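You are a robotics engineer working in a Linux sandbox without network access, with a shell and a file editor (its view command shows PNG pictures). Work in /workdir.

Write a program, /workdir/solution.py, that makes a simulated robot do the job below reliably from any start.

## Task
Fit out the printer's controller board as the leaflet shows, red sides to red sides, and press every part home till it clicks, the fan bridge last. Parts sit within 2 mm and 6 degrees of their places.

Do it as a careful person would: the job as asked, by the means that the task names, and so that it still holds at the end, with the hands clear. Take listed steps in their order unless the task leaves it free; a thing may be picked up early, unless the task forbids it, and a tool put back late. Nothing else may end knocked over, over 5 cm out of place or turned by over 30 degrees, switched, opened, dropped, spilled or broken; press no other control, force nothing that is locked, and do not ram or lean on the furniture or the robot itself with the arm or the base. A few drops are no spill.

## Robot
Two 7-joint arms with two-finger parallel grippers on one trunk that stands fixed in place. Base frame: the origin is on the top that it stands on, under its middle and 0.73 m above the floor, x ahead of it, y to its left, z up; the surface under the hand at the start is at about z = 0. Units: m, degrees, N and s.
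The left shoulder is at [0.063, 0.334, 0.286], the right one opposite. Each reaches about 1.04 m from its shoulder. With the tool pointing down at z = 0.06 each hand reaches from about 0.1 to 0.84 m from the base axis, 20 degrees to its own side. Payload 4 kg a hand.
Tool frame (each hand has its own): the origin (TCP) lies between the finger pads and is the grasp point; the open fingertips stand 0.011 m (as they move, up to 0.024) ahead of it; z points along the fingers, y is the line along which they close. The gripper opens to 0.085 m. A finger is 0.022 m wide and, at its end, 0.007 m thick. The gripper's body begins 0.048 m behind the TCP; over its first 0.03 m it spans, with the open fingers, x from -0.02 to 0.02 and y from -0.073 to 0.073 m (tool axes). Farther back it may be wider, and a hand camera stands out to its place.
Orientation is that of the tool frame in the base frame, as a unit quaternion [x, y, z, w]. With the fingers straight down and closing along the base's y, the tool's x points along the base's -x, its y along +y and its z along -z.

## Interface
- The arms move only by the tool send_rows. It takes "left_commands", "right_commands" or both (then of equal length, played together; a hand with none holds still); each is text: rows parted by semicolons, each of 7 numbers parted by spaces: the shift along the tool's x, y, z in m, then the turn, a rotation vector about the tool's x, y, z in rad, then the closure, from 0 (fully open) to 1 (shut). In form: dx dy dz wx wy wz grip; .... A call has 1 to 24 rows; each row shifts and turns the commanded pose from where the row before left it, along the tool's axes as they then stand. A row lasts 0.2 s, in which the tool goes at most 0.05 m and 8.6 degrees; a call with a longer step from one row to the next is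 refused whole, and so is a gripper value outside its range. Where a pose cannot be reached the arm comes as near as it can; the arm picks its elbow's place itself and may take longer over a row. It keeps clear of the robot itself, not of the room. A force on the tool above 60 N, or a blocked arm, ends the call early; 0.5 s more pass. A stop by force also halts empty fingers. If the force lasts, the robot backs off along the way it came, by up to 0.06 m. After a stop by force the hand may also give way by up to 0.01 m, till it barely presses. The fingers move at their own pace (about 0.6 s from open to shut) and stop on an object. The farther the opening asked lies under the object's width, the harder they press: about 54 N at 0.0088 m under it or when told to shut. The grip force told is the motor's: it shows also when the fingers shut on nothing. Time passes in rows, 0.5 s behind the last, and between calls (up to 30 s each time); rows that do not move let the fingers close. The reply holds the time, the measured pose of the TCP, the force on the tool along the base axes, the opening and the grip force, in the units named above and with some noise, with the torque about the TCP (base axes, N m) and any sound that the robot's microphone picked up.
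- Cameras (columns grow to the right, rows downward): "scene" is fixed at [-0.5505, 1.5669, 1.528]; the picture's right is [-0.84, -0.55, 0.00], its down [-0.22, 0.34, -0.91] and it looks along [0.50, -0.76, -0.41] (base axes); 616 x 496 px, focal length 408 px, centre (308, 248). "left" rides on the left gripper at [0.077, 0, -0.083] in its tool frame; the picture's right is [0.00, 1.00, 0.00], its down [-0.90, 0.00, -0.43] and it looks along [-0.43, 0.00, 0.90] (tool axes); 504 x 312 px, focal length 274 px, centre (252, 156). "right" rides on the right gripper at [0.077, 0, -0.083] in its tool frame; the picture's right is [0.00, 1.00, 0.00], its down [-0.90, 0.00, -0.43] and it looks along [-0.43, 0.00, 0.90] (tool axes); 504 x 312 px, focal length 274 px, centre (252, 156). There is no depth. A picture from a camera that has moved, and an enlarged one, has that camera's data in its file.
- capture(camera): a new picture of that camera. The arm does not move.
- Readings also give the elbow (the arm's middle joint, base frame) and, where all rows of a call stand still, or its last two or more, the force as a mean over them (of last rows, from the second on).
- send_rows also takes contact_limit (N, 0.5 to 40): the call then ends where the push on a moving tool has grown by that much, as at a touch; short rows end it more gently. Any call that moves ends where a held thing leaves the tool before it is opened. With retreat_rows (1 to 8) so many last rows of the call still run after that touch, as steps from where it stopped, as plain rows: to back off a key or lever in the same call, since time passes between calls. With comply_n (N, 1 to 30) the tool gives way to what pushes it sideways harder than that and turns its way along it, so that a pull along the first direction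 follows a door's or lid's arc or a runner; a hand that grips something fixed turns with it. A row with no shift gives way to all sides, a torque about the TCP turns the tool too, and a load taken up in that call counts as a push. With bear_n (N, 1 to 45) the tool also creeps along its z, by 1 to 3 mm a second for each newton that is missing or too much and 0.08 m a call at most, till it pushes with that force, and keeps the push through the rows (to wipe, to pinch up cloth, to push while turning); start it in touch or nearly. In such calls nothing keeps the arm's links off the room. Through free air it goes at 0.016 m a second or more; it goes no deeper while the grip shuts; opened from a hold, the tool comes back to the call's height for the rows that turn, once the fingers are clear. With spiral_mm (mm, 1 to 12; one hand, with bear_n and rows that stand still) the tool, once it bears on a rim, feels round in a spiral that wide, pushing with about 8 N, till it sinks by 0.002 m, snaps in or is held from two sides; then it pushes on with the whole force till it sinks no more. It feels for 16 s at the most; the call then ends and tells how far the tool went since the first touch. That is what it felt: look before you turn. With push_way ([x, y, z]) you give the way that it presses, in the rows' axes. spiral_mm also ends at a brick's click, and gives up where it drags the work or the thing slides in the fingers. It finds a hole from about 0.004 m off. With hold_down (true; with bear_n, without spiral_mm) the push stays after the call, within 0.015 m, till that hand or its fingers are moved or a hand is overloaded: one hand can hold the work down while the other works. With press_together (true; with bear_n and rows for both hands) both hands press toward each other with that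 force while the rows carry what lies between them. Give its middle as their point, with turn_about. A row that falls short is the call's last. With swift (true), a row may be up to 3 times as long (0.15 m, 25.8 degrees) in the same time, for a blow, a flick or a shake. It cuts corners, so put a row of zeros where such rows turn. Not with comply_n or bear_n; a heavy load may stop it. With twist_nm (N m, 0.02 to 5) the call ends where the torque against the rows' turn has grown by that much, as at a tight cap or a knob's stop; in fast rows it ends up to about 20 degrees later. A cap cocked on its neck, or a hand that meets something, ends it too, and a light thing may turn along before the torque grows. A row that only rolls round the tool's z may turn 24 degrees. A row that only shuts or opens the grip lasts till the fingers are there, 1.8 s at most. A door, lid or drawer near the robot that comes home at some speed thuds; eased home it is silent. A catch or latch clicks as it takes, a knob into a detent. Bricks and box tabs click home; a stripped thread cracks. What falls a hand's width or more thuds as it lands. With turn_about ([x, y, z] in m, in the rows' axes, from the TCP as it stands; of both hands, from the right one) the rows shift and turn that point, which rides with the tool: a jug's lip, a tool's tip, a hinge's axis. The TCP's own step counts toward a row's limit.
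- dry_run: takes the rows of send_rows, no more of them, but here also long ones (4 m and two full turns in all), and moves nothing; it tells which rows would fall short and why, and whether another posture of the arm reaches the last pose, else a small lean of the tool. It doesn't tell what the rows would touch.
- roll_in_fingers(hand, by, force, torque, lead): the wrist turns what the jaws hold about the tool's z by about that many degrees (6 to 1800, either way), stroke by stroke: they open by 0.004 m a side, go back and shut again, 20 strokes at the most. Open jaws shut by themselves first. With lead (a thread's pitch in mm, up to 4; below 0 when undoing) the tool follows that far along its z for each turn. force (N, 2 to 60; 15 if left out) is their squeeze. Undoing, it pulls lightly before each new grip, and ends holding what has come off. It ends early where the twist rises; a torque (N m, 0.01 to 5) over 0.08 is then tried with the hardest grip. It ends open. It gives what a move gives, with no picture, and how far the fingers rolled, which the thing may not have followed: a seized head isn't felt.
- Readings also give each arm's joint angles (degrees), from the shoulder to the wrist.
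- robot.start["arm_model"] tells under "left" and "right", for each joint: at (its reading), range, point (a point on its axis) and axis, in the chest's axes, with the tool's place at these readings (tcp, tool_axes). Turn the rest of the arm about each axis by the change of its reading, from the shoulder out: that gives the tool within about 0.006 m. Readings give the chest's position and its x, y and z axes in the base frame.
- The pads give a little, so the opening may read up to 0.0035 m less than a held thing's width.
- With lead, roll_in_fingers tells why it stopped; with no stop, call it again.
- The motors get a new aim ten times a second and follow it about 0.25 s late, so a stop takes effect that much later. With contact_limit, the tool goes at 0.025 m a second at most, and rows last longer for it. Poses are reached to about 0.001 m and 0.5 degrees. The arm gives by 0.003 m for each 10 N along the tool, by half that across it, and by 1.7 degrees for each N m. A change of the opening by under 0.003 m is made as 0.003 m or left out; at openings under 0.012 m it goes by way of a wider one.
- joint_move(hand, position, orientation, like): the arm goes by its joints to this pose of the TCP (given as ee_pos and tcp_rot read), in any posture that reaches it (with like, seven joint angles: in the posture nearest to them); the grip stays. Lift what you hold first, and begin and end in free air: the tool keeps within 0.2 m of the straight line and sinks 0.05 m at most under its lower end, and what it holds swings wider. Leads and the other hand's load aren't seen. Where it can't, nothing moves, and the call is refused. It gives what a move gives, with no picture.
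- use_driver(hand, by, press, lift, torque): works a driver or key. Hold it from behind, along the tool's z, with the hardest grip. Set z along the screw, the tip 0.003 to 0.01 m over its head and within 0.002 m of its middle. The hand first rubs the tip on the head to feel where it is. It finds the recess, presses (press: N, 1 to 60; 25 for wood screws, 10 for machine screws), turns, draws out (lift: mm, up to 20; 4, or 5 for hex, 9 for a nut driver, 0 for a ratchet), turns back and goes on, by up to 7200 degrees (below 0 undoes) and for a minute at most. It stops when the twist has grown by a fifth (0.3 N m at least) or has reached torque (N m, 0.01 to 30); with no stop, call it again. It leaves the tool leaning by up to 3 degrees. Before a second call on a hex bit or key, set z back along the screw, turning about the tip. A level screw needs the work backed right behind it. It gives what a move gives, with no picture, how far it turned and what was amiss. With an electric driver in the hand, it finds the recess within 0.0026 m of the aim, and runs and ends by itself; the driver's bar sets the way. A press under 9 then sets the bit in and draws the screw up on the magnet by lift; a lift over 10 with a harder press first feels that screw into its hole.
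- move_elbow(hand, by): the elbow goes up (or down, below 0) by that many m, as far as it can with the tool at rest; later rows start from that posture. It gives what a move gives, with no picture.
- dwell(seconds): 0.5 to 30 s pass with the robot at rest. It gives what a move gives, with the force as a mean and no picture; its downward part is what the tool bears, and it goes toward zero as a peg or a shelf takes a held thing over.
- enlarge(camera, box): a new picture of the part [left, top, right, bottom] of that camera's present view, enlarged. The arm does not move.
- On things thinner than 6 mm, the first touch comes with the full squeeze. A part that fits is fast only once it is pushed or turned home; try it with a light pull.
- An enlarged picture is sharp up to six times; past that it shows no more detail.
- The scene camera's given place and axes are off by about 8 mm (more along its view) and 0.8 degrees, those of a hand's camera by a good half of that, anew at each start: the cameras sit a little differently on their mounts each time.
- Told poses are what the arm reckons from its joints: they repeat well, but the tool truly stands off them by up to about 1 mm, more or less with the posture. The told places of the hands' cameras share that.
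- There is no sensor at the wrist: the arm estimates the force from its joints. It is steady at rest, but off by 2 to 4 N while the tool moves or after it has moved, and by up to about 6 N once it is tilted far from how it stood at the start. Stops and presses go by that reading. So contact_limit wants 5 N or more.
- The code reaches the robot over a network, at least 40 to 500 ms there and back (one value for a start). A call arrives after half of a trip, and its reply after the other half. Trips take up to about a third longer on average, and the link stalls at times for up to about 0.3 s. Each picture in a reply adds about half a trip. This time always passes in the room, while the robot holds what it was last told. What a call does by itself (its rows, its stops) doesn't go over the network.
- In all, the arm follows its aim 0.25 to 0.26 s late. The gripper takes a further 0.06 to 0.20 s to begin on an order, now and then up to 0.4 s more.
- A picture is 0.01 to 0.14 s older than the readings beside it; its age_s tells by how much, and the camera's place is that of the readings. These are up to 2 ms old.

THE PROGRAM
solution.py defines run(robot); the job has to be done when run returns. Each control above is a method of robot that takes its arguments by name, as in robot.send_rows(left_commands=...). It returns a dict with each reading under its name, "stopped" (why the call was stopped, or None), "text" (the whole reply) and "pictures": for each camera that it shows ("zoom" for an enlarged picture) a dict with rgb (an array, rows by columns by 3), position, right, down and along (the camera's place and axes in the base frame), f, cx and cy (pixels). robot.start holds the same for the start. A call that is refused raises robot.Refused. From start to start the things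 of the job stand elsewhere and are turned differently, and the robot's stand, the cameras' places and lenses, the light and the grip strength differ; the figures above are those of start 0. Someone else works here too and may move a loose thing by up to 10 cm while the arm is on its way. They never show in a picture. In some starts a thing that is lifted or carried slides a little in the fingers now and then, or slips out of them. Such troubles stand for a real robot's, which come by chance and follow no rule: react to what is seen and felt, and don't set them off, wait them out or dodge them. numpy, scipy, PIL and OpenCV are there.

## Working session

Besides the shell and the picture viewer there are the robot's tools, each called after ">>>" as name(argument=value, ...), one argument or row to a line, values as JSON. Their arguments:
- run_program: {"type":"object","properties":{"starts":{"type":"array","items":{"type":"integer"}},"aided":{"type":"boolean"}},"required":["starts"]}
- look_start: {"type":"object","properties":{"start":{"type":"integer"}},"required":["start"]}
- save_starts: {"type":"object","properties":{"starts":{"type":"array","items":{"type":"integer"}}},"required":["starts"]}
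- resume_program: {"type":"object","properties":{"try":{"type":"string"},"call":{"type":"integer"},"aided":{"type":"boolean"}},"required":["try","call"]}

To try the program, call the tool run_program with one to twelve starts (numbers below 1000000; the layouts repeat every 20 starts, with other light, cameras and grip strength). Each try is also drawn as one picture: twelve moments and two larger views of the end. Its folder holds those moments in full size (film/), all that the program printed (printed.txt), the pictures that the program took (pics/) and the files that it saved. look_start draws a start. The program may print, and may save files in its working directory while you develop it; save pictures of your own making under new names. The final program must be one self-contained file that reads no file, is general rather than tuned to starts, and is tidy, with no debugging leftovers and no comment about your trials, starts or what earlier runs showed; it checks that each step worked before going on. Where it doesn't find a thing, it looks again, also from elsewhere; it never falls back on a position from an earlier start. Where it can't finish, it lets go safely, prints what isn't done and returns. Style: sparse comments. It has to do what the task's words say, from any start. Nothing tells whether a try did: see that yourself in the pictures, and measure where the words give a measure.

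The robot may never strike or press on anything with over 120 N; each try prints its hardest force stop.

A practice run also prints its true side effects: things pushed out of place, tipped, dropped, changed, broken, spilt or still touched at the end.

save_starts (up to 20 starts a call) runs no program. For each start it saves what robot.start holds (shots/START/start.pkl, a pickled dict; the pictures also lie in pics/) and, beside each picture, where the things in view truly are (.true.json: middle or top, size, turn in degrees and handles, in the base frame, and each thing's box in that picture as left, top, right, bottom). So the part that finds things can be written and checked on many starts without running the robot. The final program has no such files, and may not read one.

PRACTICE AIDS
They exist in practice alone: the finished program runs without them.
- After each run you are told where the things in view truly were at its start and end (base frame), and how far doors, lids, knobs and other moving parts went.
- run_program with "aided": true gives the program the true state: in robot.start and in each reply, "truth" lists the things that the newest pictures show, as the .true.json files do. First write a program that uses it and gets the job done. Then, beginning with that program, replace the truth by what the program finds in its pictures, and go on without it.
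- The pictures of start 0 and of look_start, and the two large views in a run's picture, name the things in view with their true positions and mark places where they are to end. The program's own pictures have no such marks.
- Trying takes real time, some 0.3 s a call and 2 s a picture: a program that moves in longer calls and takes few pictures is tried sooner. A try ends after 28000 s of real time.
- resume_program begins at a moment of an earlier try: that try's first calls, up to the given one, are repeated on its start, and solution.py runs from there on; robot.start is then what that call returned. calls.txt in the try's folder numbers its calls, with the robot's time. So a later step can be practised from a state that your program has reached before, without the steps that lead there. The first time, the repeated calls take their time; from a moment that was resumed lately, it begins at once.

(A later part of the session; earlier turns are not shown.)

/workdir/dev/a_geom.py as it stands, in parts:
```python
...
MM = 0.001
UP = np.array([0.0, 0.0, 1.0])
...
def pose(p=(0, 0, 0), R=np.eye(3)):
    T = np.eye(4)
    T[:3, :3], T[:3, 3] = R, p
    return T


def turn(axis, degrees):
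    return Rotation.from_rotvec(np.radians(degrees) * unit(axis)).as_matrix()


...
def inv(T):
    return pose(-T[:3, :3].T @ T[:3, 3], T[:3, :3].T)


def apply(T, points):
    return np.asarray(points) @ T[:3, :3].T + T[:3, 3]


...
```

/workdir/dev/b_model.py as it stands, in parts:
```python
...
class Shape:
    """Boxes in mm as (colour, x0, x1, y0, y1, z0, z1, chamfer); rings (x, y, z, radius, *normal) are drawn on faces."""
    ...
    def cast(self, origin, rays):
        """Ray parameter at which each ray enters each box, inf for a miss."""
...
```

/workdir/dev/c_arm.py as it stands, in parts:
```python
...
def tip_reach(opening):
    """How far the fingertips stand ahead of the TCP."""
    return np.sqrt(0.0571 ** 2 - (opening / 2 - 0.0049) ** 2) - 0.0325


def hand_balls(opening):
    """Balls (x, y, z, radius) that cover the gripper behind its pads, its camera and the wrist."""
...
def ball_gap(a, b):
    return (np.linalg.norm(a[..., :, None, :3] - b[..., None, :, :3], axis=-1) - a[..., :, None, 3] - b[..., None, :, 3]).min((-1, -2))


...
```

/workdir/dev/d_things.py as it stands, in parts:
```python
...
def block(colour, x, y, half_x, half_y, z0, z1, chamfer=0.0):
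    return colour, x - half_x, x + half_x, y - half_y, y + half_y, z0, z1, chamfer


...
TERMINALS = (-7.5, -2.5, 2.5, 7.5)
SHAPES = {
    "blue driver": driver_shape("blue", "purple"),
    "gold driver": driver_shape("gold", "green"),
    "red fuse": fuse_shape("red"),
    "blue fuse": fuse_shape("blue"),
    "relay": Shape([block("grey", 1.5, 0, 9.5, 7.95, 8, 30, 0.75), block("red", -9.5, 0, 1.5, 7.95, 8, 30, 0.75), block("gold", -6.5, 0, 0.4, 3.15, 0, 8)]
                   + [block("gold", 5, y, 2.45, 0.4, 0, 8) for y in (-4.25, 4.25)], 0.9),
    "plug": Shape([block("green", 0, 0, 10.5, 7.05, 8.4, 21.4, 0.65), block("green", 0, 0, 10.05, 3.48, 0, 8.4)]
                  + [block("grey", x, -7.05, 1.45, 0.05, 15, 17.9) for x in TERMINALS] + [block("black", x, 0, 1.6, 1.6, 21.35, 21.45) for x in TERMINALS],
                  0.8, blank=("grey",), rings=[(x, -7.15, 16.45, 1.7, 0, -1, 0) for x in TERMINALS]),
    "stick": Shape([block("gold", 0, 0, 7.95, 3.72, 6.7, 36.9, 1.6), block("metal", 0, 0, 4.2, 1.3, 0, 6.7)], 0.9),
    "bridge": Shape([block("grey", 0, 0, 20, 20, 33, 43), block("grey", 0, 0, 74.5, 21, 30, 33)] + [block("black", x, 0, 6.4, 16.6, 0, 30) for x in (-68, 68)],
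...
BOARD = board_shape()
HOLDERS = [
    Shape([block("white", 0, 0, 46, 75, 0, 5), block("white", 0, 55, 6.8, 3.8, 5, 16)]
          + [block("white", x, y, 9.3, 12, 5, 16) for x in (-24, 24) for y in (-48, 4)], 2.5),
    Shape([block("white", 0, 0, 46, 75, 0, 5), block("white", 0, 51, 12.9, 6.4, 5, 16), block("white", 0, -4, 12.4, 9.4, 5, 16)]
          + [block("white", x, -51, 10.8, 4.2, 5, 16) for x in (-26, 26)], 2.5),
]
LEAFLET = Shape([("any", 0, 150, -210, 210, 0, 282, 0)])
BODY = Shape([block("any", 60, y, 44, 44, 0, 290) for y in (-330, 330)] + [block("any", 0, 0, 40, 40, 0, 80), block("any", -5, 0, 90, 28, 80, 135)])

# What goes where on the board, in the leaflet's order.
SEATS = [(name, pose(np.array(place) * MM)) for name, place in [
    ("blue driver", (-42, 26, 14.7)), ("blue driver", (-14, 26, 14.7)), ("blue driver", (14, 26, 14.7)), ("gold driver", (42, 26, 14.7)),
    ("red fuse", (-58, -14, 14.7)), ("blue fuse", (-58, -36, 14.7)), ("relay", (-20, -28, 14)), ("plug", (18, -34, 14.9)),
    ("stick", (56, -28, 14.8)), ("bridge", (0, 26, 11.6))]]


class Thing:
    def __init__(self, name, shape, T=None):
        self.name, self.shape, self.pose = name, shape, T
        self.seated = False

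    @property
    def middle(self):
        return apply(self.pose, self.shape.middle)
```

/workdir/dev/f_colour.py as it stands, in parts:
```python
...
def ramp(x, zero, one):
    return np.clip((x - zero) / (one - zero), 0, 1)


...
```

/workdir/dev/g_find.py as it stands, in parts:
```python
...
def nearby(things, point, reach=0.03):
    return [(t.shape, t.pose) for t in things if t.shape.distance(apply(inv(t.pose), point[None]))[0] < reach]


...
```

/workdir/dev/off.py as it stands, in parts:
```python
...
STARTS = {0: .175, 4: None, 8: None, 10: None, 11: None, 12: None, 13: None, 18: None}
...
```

View /workdir/pics/v.png

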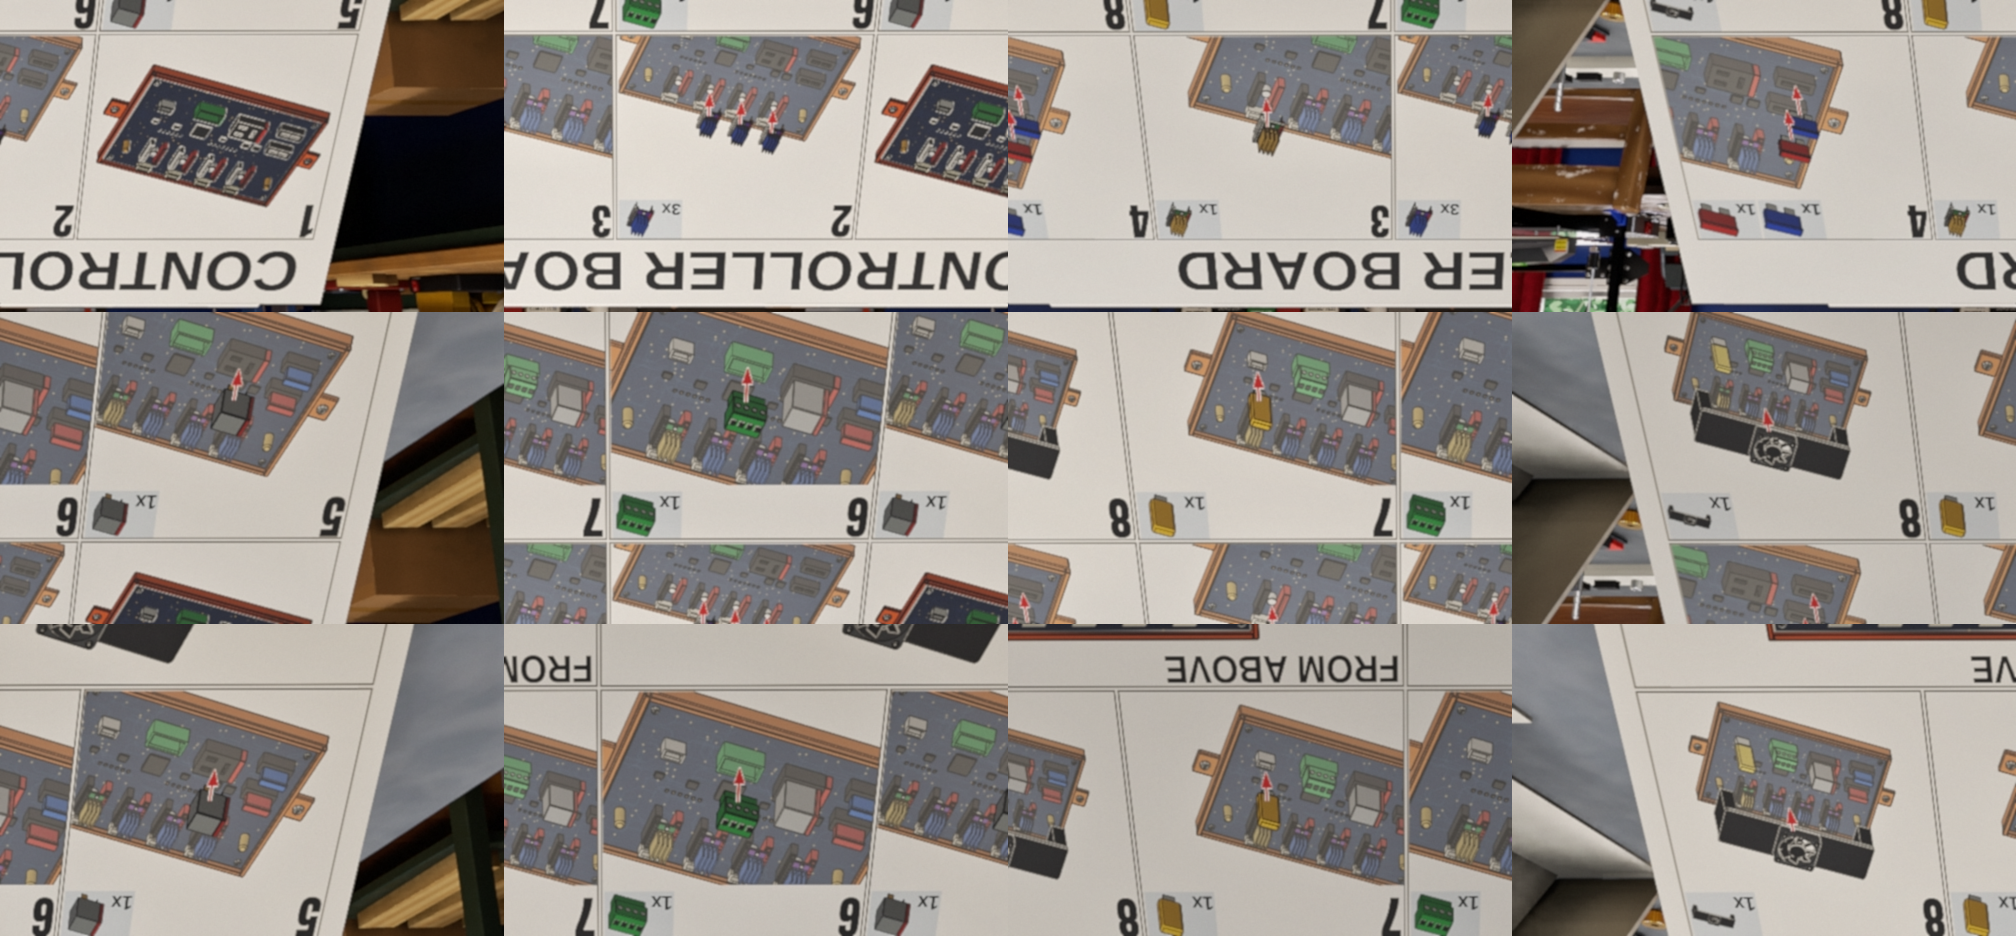

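```bash
cd /workdir/dev && python3 - <<'E'
s=open('d_things.py').read()
a=s.index('    "plug": Shape('); b=s.index('    "stick": Shape(')
s=s[:a]+'''    "plug": Shape([block("green", 0, 0, 10.5, 7.05, 8.4, 21.4, 0.65), block("green", 0, 0, 10.05, 3.48, 0, 8.4)]
                  + [block("grey", x, 0, 1.5, 7.1, 13.9, 16.9) for x in TERMINALS] + [block("black", x, 0, 1.6, 1.6, 21.35, 21.45) for x in TERMINALS],
                  0.8, blank=("grey",), rings=[(x, 7.2 * s, 15.4, 1.72, 0, s, 0) for x in TERMINALS for s in (-1, 1)]),
'''+s[b:]
a=s.index('LEAFLET = ')
s=s[:a]+'''LEAFLET = Shape([("any", 0, 150, -210, 210, 0, 282, 0)])
WALL = Shape([("any", 0, 150, -1200, 0, 0, 282, 0)])
NEIGHBOURS = Shape([("any", 150, 450, -400, 0, 0, 110, 0)])
FEET = Shape([block("any", x, y, r * np.cos(a), r * np.sin(a), 0, top) for a in np.radians([20, 37, 53, 70])
              for x, y, r, top in ((60, -330, 48, 290), (60, 330, 48, 290), (0, 0, 47, 80))])
MAST = Shape([block("any", -5, 0, 90, 28, 80, 135)])

# What goes where on the board, in the leaflet's order: name, place of the part's foot, height of the socket's rim.
SEATS = [("blue driver", (-42, 26, 14.7), 20.7), ("blue driver", (-14, 26, 14.7), 20.7), ("blue driver", (14, 26, 14.7), 20.7),
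         ("gold driver", (42, 26, 14.7), 20.7), ("red fuse", (-58, -14, 14.7), 21.25), ("blue fuse", (-58, -36, 14.7), 21.25),
         ("relay", (-20, -28, 14), 21.95), ("plug", (18, -34, 14.9), 23.3), ("stick", (56, -28, 14.8), 21.5), ("bridge", (0, 26, 11.6), 23.6)]
KEYED = ("blue driver", "gold driver", "relay")
# The fingers that put a part in keep above this level of it, those that hand it over keep below.
WAIST = {"blue driver": 12, "gold driver": 12, "red fuse": 13, "blue fuse": 13, "relay": 18, "plug": 13, "stick": 21, "bridge": 33.5}
HALF_TURN = pose(R=turn(UP, 180))


class Thing:
    def __init__(self, name, shape, T):
        self.name, self.shape, self.pose = name, shape, T
        self.loose = name in SHAPES
        self.views = []

    @property
    def middle(self):
        return apply(self.pose, self.shape.middle)
'''
open('d_things.py','w').write(s)
E
cat > i_grasp.py <<'E'

# ---------------------------------------------------------------- choosing grasps

# Room at each finger on the way in, margin to other things, and the cost of making do with them.
CARE = [(4.5 * MM, 3 * MM, 0.0), (3 * MM, 1.5 * MM, 0.8), (1.8 * MM, 0.7 * MM, 2.5)]
FINGER = np.array([(x, y, z) for x in np.linspace(-11, 11, 9) for y, z in ((0, 0), (3.5, 0), (7, 0), (7, -6), (7, -14), (7, -26))]
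                  + [(x, y, z) for x in (-7, -2.5, 2.5, 7) for y, z in ((10, -7), (12.5, -12), (14.5, -19), (18, -26))]) * MM


class Grasp:
    """The tool's pose in the part's frame, the width held there, and the opening on the way in."""

    def __init__(self, local, width, opening, cost=0.0):
        self.local, self.width, self.opening, self.cost = local, width, opening, cost

    def both_ways(self):
        return [self, Grasp(self.local @ HALF_TURN, self.width, self.opening, self.cost)]


class Ground:
    """Heights of the things round a point, widened by each margin."""
    CELL, HALF = 0.7 * MM, 0.075

    def __init__(self, things, point):
        count = int(2 * self.HALF / self.CELL)
        self.corner, eye = point[:2] - self.HALF, np.r_[point[:2], 10.0]
        cells = np.indices((count, count)).reshape(2, -1).T * self.CELL + self.corner
        rays, reach = np.c_[cells, np.zeros(len(cells))] - eye, np.ones(len(cells))
        for shape, T in nearby(things, point, 1.5 * self.HALF):
            reach = np.minimum(reach, shape.cast(apply(inv(T), eye), rays @ T[:3, :3]).min(0))
        self.height = np.float32(10 * (1 - reach)).reshape(count, count)
        self.widened = [cv2.dilate(self.height, cv2.getStructuringElement(cv2.MORPH_ELLIPSE, (2 * round(m / self.CELL) + 1,) * 2)) for _, m, _ in CARE]

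    def headroom(self, points, level=-1):
        i, j = np.moveaxis(np.clip((points[..., :2] - self.corner) / self.CELL + 0.5, 0, len(self.height) - 1).astype(int), -1, 0)
        return (points[..., 2] - self.widened[level][i, j]).min(-1)

    def fit(self, R, tips, widths):
        """For each place of the fingertips, the cost of the most careful level at which they fit, and that level's room."""
        cost, room = np.full(len(tips), np.inf), np.zeros(len(tips))
        for level, (side, _, price) in enumerate(CARE):
            finger = np.r_[FINGER + [0, side, 0], FINGER[FINGER[:, 1] == 0] + [0, min(side, 2 * MM), 0]]
            free = np.min([self.headroom((tips + s * widths[:, None] / 2 * R[:, 1])[:, None] + finger * [1, s, 1] @ R.T, level) for s in (-1, 1)], 0)
            here = np.where(free > 0.1 * MM, price + 0.3 * ramp(free, 2 * MM, 0), np.inf)
            cost, room = np.minimum(cost, here), np.where(here < cost, side, room)
        return cost, room


def tool_axes(axis, degrees):
    y = np.eye(3)[axis]
    z = turn(y, degrees) @ np.roll(y, 1)
    return np.array([np.cross(y, z), y, z]).T


@functools.cache
def pinches(shape, axis, degrees):
    """Ways to pinch a shape along one of its axes from one side: middles of the fingertips, widths, costs."""
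    R, cell = tool_axes(axis, degrees), max(0.6 * MM, shape.radius / 70)
    ranges = [[0.0] if k == axis else np.arange(shape.lo[:, k].min() + cell / 2, shape.hi[:, k].max(), cell) for k in range(3)]
    cells = np.stack(np.meshgrid(*ranges), -1).reshape(-1, 3)
    covered = ((cells[:, None] >= shape.lo) & (cells[:, None] <= shape.hi) | (np.arange(3) == axis)).all(2)
    flat, covered = cells[covered.any(1)] @ R, covered[covered.any(1)]
    sturdy = np.where((shape.hi - shape.lo).min(1) > 0.9 * MM, 1, 0.35)
    u, d = (a.reshape(-1, 1) for a in np.meshgrid(shape.middle @ R[:, 0] + np.arange(-16, 17) * MM, flat[:, 2].min() + np.arange(2.5, 25, 0.5) * MM))
    surely, maybe = ((np.abs(flat[:, 0] - u) < 11 * MM + m) & (flat[:, 2] < d + m) for m in (-0.5 * MM, 0.9 * MM))
    faces, areas, middles = [], [], []
    for extent in (shape.hi[:, axis], -shape.lo[:, axis]):
        outer = np.where(covered, extent, -1)
        faces.append(np.where(maybe, outer.max(1), -1).max(1))
        touch = (surely & (outer.max(1) > faces[-1][:, None] - 0.6 * MM)) * sturdy[outer.argmax(1)]
        areas.append(touch.sum(1) * (cell / MM) ** 2 + 1e-6)
        middles.append(touch @ flat[:, [0, 2]] / (touch.sum(1)[:, None] + 1e-6))
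    tips, width, area = np.c_[u, (faces[0] - faces[1]) / 2, d] @ R.T, faces[0] + faces[1], np.minimum(*areas)
    cost = 40 / area + 0.03 * np.abs(middles[0][:, 0] - u[:, 0]) / MM + 0.3 * np.linalg.norm(middles[0] - middles[1], axis=1) / MM
    good = (area > 4) & (width < 0.06) & (width > 3 * MM)
    return tips[good], width[good], cost[good]


def lean(R):
    return np.degrees(np.arccos(np.clip(-R[2, 2], -1, 1)))


def grasps(part, places, most_lean=50, portion=None):
    """For each side, the best grasp that fits at all the places (pose, ground); portion is "top" or "foot". The cheapest first."""
    found = []
    for axis, degrees in itertools.product(range(3), range(0, 360, 15)):
        R = tool_axes(axis, degrees)
        leans = [lean(T[:3, :3] @ R) for T, _ in places]
        if max(leans) > most_lean or (portion == "foot" and R[2, 2] < -0.01):
            continue
        tips, width, cost = pinches(part.shape, axis, degrees)
        level = tips[:, 2] / MM - WAIST[part.name]
        keep = {"top": level > 0.7, "foot": level + 11 * abs(R[2, 0]) < -0.7, None: cost < np.inf}[portion]
        tips, width, cost, room = tips[keep], width[keep], cost[keep] + sum((a / 30) ** 2 for a in leans), []
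        if not len(tips):
            continue
        for T, ground in places:
            price, side = ground.fit(T[:3, :3] @ R, apply(T, tips), width)
            cost, room = cost + price, room + [side]
        i = cost.argmin()
        if cost[i] < np.inf:
            found.append(Grasp(pose(tips[i] - tip_reach(width[i]) * R[:, 2], R), width[i], width[i] + 2 * room[0][i], cost[i]))
    return sorted(found, key=lambda g: g.cost)


def backed(T, distance):
    return T @ pose((0, 0, -distance))


def hands_apart(a, b):
    """Room between two grippers that hold the same part."""
    balls = [hand_balls(g.opening) for g in (a, b)]
    return ball_gap(*(np.c_[apply(g.local, B[:, :3]), B[:, 3]] for g, B in zip((a, b), balls)))
E
cat > /tmp/a.py <<'E'
exec(open('/workdir/dev/off.py').read())
_,CAL=pickle.load(open('/workdir/dev/board.pkl','rb')); GT=pickle.load(open('/workdir/dev/gt.pkl','rb'))
for s in STARTS:
    TR=pickle.load(open(f'/workdir/runs/009_start{s}/truth.pkl','rb')); things=[Thing('board',BOARD,CAL[s][0]),Thing('feet',FEET,np.eye(4))]
    for t in TR:
        if 'holder' in t['name']: things.append(Thing('holder',HOLDERS['fuse' in t['name']],pose(np.array(t['centre'])*[1,1,0],turn(UP,t['yaw']))))
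    t=[t for t in TR if 'bridge' in t['name']][0]; things.append(Thing('bridge',SHAPES['bridge'],pose(np.array(t['centre'])-[0,0,.0215],turn(UP,t['yaw']))))
    things+=[Thing(n,SHAPES[n],T) for (s2,i),(n,T) in GT.items() if s2==s]
    for p in things:
        if not p.loose: continue
        t0=time.time(); g=Ground([t for t in things if t is not p],p.middle)
        out=[]
        for por in ('foot','top',None):
            G=grasps(p,[(p.pose,g)],portion=por)
            out.append('%s n%d c%.1f w%.1f o%.1f lean%d'%(por,len(G),G[0].cost,G[0].width/MM,G[0].opening/MM,lean((p.pose@G[0].local)[:3,:3])) if G else f'{por} NONE')
        print(s,p.name,round(180-lean(p.pose)),' | '.join(out),round(time.time()-t0,1))
E
python3 /tmp/a.py
```

```text
0 bridge 0 foot NONE | top n14 c0.2 w40.0 o49.0 lean0 | None n14 c0.2 w40.0 o49.0 lean0 0.6
0 blue driver 99 foot n4 c1.7 w20.3 o29.3 lean9 | top n3 c3.2 w20.3 o29.3 lean21 | None n6 c1.7 w20.3 o29.3 lean9 0.3
0 blue driver 103 foot n4 c3.1 w20.3 o26.3 lean13 | top n7 c1.5 w20.3 o29.3 lean1 | None n7 c1.5 w20.3 o29.3 lean1 0.4
0 blue driver 103 foot n5 c1.9 w20.3 o29.3 lean13 | top n7 c1.5 w20.3 o29.3 lean1 | None n7 c1.4 w20.3 o29.3 lean1 0.2
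0 red fuse 180 foot n12 c2.0 w4.2 o10.2 lean0 | top n6 c1.7 w4.2 o10.2 lean0 | None n13 c1.7 w4.2 o10.2 lean0 0.5
0 blue fuse 87 foot n1 c5.3 w18.2 o24.2 lean2 | top n5 c1.2 w18.9 o27.9 lean2 | None n7 c1.2 w18.9 o27.9 lean2 0.3
0 relay 90 foot n4 c0.5 w22.0 o31.0 lean0 | top n14 c0.1 w22.0 o31.0 lean0 | None n14 c0.1 w22.0 o31.0 lean0 0.6
0 plug 90 foot n11 c0.6 w21.0 o30.0 lean0 | top n14 c0.2 w21.0 o30.0 lean0 | None n14 c0.2 w21.0 o30.0 lean0 0.7
0 stick 0 foot NONE | top n14 c0.2 w7.4 o16.4 lean0 | None n14 c0.1 w7.4 o16.4 lean0 0.7
0 gold driver 103 foot n5 c1.9 w20.3 o29.3 lean13 | top n7 c1.5 w20.3 o29.3 lean1 | None n7 c1.4 w20.3 o29.3 lean1 0.3
4 bridge 0 foot NONE | top n14 c0.2 w40.0 o49.0 lean0 | None n14 c0.2 w40.0 o49.0 lean0 0.2
4 blue driver 103 foot n5 c2.6 w20.3 o26.3 lean12 | top n3 c3.5 w20.3 o26.3 lean32 | None n7 c2.2 w20.3 o26.3 lean2 0.2
4 blue driver 103 foot n5 c1.9 w20.3 o29.3 lean13 | top n7 c1.4 w20.3 o29.3 lean1 | None n7 c1.4 w20.3 o29.3 lean1 0.2
4 blue driver 103 foot n5 c1.8 w20.3 o29.3 lean13 | top n7 c1.4 w20.3 o29.3 lean1 | None n7 c1.3 w20.3 o29.3 lean1 0.2
4 red fuse 146 foot n2 c7.6 w18.2 o21.8 lean34 | top n6 c2.7 w18.9 o24.9 lean4 | None n6 c2.7 w18.9 o24.9 lean4 0.3
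4 blue fuse 87 foot NONE | top n1 c5.4 w18.9 o22.5 lean3 | None n2 c5.4 w18.9 o22.5 lean3 0.2
4 relay 90 foot n4 c0.5 w22.0 o31.0 lean0 | top n14 c0.1 w22.0 o31.0 lean0 | None n14 c0.1 w22.0 o31.0 lean0 0.2
4 plug 90 foot n11 c0.6 w21.0 o30.0 lean0 | top n14 c0.2 w21.0 o30.0 lean0 | None n14 c0.2 w21.0 o30.0 lean0 0.4
4 stick 0 foot NONE | top n14 c0.2 w7.4 o16.4 lean0 | None n14 c0.1 w7.4 o16.4 lean0 0.3
4 gold driver 103 foot n5 c1.9 w20.3 o29.3 lean13 | top n7 c1.5 w20.3 o29.3 lean1 | None n7 c1.4 w20.3 o29.3 lean1 0.2
8 bridge 0 foot NONE | top n14 c0.2 w40.0 o49.0 lean0 | None n14 c0.2 w40.0 o49.0 lean0 0.2
8 blue driver 103 foot n5 c1.8 w20.3 o29.3 lean13 | top n7 c1.4 w20.3 o29.3 lean1 | None n7 c1.3 w20.3 o29.3 lean1 0.2
8 blue driver 127 foot n6 c3.1 w20.3 o29.3 lean36 | top n6 c1.3 w20.3 o29.3 lean8 | None n6 c1.3 w20.3 o29.3 lean6 0.2
8 gold driver 103 foot n5 c1.8 w20.3 o29.3 lean12 | top n7 c1.4 w20.3 o29.3 lean2 | None n7 c1.3 w20.3 o29.3 lean2 0.2
8 red fuse 88 foot n1 c3.6 w18.2 o27.2 lean2 | top n5 c1.2 w18.9 o27.9 lean2 | None n7 c1.2 w18.9 o27.9 lean2 0.3
8 blue fuse 86 foot n1 c5.8 w18.2 o27.2 lean3 | top n5 c1.3 w18.9 o27.9 lean3 | None n7 c1.3 w18.9 o27.9 lean3 0.2
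8 relay 90 foot n4 c0.5 w22.0 o31.0 lean0 | top n14 c0.1 w22.0 o31.0 lean0 | None n14 c0.1 w22.0 o31.0 lean0 0.3
8 plug 90 foot n10 c2.8 w21.4 o27.5 lean0 | top n14 c0.2 w21.0 o30.0 lean0 | None n14 c0.2 w21.0 o30.0 lean0 0.4
8 stick 0 foot NONE | top n14 c0.2 w7.4 o16.4 lean0 | None n14 c0.1 w7.4 o16.4 lean0 0.4
8 blue driver 180 foot n14 c0.5 w15.1 o24.1 lean0 | top n14 c0.5 w15.1 o24.1 lean0 | None n14 c0.5 w15.1 o24.1 lean0 0.5
10 bridge 0 foot NONE | top n14 c0.2 w40.0 o49.0 lean0 | None n14 c0.2 w40.0 o49.0 lean0 0.2
10 blue driver 81 foot n3 c2.4 w20.3 o29.3 lean9 | top n6 c1.7 w13.9 o22.9 lean9 | None n6 c1.7 w13.9 o22.9 lean9 0.1
10 blue driver 103 foot n5 c1.9 w20.3 o29.3 lean13 | top n7 c1.5 w20.3 o29.3 lean1 | None n7 c1.5 w20.3 o29.3 lean1 0.2
10 blue driver 103 foot n5 c1.9 w20.3 o29.3 lean13 | top n7 c1.5 w20.3 o29.3 lean1 | None n7 c1.4 w20.3 o29.3 lean1 0.2
10 gold driver 103 foot n5 c2.1 w20.3 o29.3 lean13 | top n7 c1.4 w20.3 o29.3 lean1 | None n7 c1.3 w20.3 o29.3 lean1 0.2
10 red fuse 87 foot n1 c9.9 w18.2 o21.8 lean2 | top n5 c2.4 w18.9 o27.9 lean2 | None n7 c2.4 w18.9 o27.9 lean2 0.2
10 blue fuse 180 foot n14 c0.7 w4.2 o13.2 lean0 | top n6 c0.7 w4.2 o13.2 lean0 | None n14 c0.6 w4.2 o13.2 lean0 0.4
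10 relay 90 foot n4 c0.5 w22.0 o31.0 lean0 | top n14 c0.1 w22.0 o31.0 lean0 | None n14 c0.1 w22.0 o31.0 lean0 0.2
10 plug 91 foot n11 c1.0 w21.4 o30.4 lean0 | top n14 c0.4 w21.0 o30.0 lean0 | None n14 c0.4 w21.0 o30.0 lean0 0.4
10 stick 0 foot NONE | top n14 c0.2 w7.4 o16.4 lean0 | None n14 c0.1 w7.4 o16.4 lean0 0.4
11 bridge 0 foot NONE | top n14 c0.2 w40.0 o49.0 lean0 | None n14 c0.2 w40.0 o49.0 lean0 0.2
11 blue driver 180 foot n14 c1.4 w15.1 o24.1 lean0 | top n13 c1.4 w15.1 o24.1 lean0 | None n14 c1.4 w15.1 o24.1 lean0 0.3
11 blue driver 180 foot n12 c1.0 w20.3 o29.3 lean0 | top n9 c1.0 w20.3 o29.3 lean0 | None n14 c1.0 w20.3 o29.3 lean0 0.3
11 blue driver 103 foot n5 c2.0 w20.3 o29.3 lean13 | top n7 c1.6 w20.3 o29.3 lean1 | None n7 c1.5 w20.3 o29.3 lean1 0.2
11 gold driver 103 foot n5 c1.9 w20.3 o29.3 lean13 | top n7 c1.5 w20.3 o29.3 lean1 | None n7 c1.4 w20.3 o29.3 lean1 0.2
11 red fuse 85 foot NONE | top n5 c1.6 w18.9 o27.9 lean4 | None n7 c1.6 w18.9 o27.9 lean4 0.2
11 blue fuse 87 foot n1 c4.5 w18.2 o27.2 lean3 | top n5 c1.3 w18.9 o27.9 lean3 | None n8 c1.2 w18.9 o27.9 lean3 0.2
11 relay 90 foot n4 c0.5 w22.0 o31.0 lean0 | top n14 c0.1 w22.0 o31.0 lean0 | None n14 c0.1 w22.0 o31.0 lean0 0.2
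11 plug 91 foot n11 c0.6 w21.0 o30.0 lean0 | top n14 c0.2 w21.0 o30.0 lean0 | None n14 c0.2 w21.0 o30.0 lean0 0.4
11 stick 1 foot NONE | top n14 c0.2 w7.4 o16.4 lean0 | None n14 c0.1 w7.4 o16.4 lean0 0.3
12 bridge 0 foot NONE | top n14 c0.2 w40.0 o49.0 lean0 | None n14 c0.2 w40.0 o49.0 lean0 0.2
12 blue driver 103 foot n5 c1.9 w20.3 o29.3 lean13 | top n7 c1.4 w20.3 o29.3 lean1 | None n7 c1.4 w20.3 o29.3 lean1 0.2
12 blue driver 103 foot n5 c2.2 w20.3 o29.3 lean13 | top n7 c1.5 w20.3 o29.3 lean1 | None n7 c1.5 w20.3 o29.3 lean1 0.1
12 blue driver 104 foot n5 c1.9 w20.3 o29.3 lean13 | top n7 c1.5 w20.3 o29.3 lean1 | None n7 c1.4 w20.3 o29.3 lean1 0.2
12 gold driver 171 foot n13 c4.1 w20.3 o26.3 lean17 | top n3 c4.5 w15.1 o18.7 lean21 | None n13 c2.9 w20.3 o26.3 lean17 0.4
12 red fuse 87 foot NONE | top n5 c1.4 w18.9 o27.9 lean3 | None n7 c1.3 w18.9 o27.9 lean3 0.2
12 blue fuse 87 foot n1 c3.7 w18.2 o27.2 lean2 | top n5 c1.3 w18.9 o27.9 lean2 | None n7 c1.2 w18.9 o27.9 lean2 0.1
12 relay 90 foot n4 c0.6 w22.0 o31.0 lean0 | top n14 c0.2 w22.0 o31.0 lean0 | None n14 c0.2 w22.0 o31.0 lean0 0.2
12 plug 90 foot n11 c0.6 w21.0 o30.0 lean0 | top n14 c0.2 w21.0 o30.0 lean0 | None n14 c0.2 w21.0 o30.0 lean0 0.4
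12 stick 0 foot NONE | top n14 c0.2 w7.4 o16.4 lean0 | None n14 c0.1 w7.4 o16.4 lean0 0.3
13 bridge 0 foot NONE | top n14 c0.2 w40.0 o49.0 lean0 | None n14 c0.2 w40.0 o49.0 lean0 0.2
13 blue driver 103 foot NONE | top n4 c2.1 w13.9 o22.9 lean1 | None n4 c2.1 w13.9 o22.9 lean1 0.2
13 blue driver 103 foot n5 c1.8 w20.3 o29.3 lean13 | top n7 c1.4 w20.3 o29.3 lean1 | None n7 c1.3 w20.3 o29.3 lean1 0.2
13 blue driver 0 foot NONE | top n14 c0.3 w9.5 o18.5 lean0 | None n14 c0.3 w9.5 o18.5 lean0 0.4
13 gold driver 104 foot n5 c1.9 w20.3 o29.3 lean13 | top n7 c1.5 w20.3 o29.3 lean1 | None n7 c1.4 w20.3 o29.3 lean1 0.1
13 red fuse 86 foot n1 c6.6 w18.2 o24.2 lean4 | top n5 c1.4 w18.9 o27.9 lean4 | None n7 c1.4 w18.9 o27.9 lean4 0.1
13 blue fuse 87 foot n1 c3.7 w18.2 o27.2 lean2 | top n1 c10.6 w18.2 o21.8 lean47 | None n5 c1.8 w18.9 o27.9 lean2 0.2
13 relay 90 foot n4 c1.6 w22.0 o28.0 lean0 | top n14 c0.6 w22.0 o31.0 lean0 | None n14 c0.6 w22.0 o31.0 lean0 0.2
13 plug 91 foot n11 c0.6 w21.0 o30.0 lean1 | top n14 c0.2 w21.0 o30.0 lean1 | None n14 c0.2 w21.0 o30.0 lean1 0.4
13 stick 0 foot NONE | top n14 c0.2 w7.4 o16.4 lean0 | None n14 c0.1 w7.4 o16.4 lean0 0.4
18 bridge 0 foot NONE | top n14 c0.2 w40.0 o49.0 lean0 | None n14 c0.2 w40.0 o49.0 lean0 0.2
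18 blue driver 171 foot n13 c1.9 w15.1 o24.1 lean8 | top n5 c2.7 w20.3 o29.3 lean8 | None n13 c1.9 w15.1 o24.1 lean8 0.3
18 blue driver 103 foot n5 c1.9 w20.3 o29.3 lean13 | top n7 c1.4 w20.3 o29.3 lean1 | None n7 c1.3 w20.3 o29.3 lean1 0.2
18 gold driver 103 foot n5 c1.9 w20.3 o29.3 lean13 | top n7 c1.5 w20.3 o29.3 lean1 | None n7 c1.4 w20.3 o29.3 lean1 0.2
18 red fuse 87 foot n1 c5.8 w18.2 o27.2 lean3 | top n5 c1.3 w18.9 o27.9 lean3 | None n8 c1.3 w18.9 o27.9 lean3 0.2
18 blue fuse 87 foot NONE | top NONE | None n2 c7.0 w18.2 o21.8 lean11 0.2
18 relay 90 foot n4 c0.6 w22.0 o31.0 lean0 | top n14 c0.2 w22.0 o31.0 lean0 | None n14 c0.2 w22.0 o31.0 lean0 0.2
18 plug 90 foot n11 c0.6 w21.0 o30.0 lean0 | top n14 c0.2 w21.0 o30.0 lean0 | None n14 c0.2 w21.0 o30.0 lean0 0.4
18 stick 0 foot NONE | top n14 c0.2 w7.4 o16.4 lean0 | None n14 c0.1 w7.4 o16.4 lean0 0.4
18 blue driver 103 foot n5 c1.8 w20.3 o29.3 lean13 | top n7 c1.4 w20.3 o29.3 lean1 | None n7 c1.3 w20.3 o29.3 lean1 0.2
```

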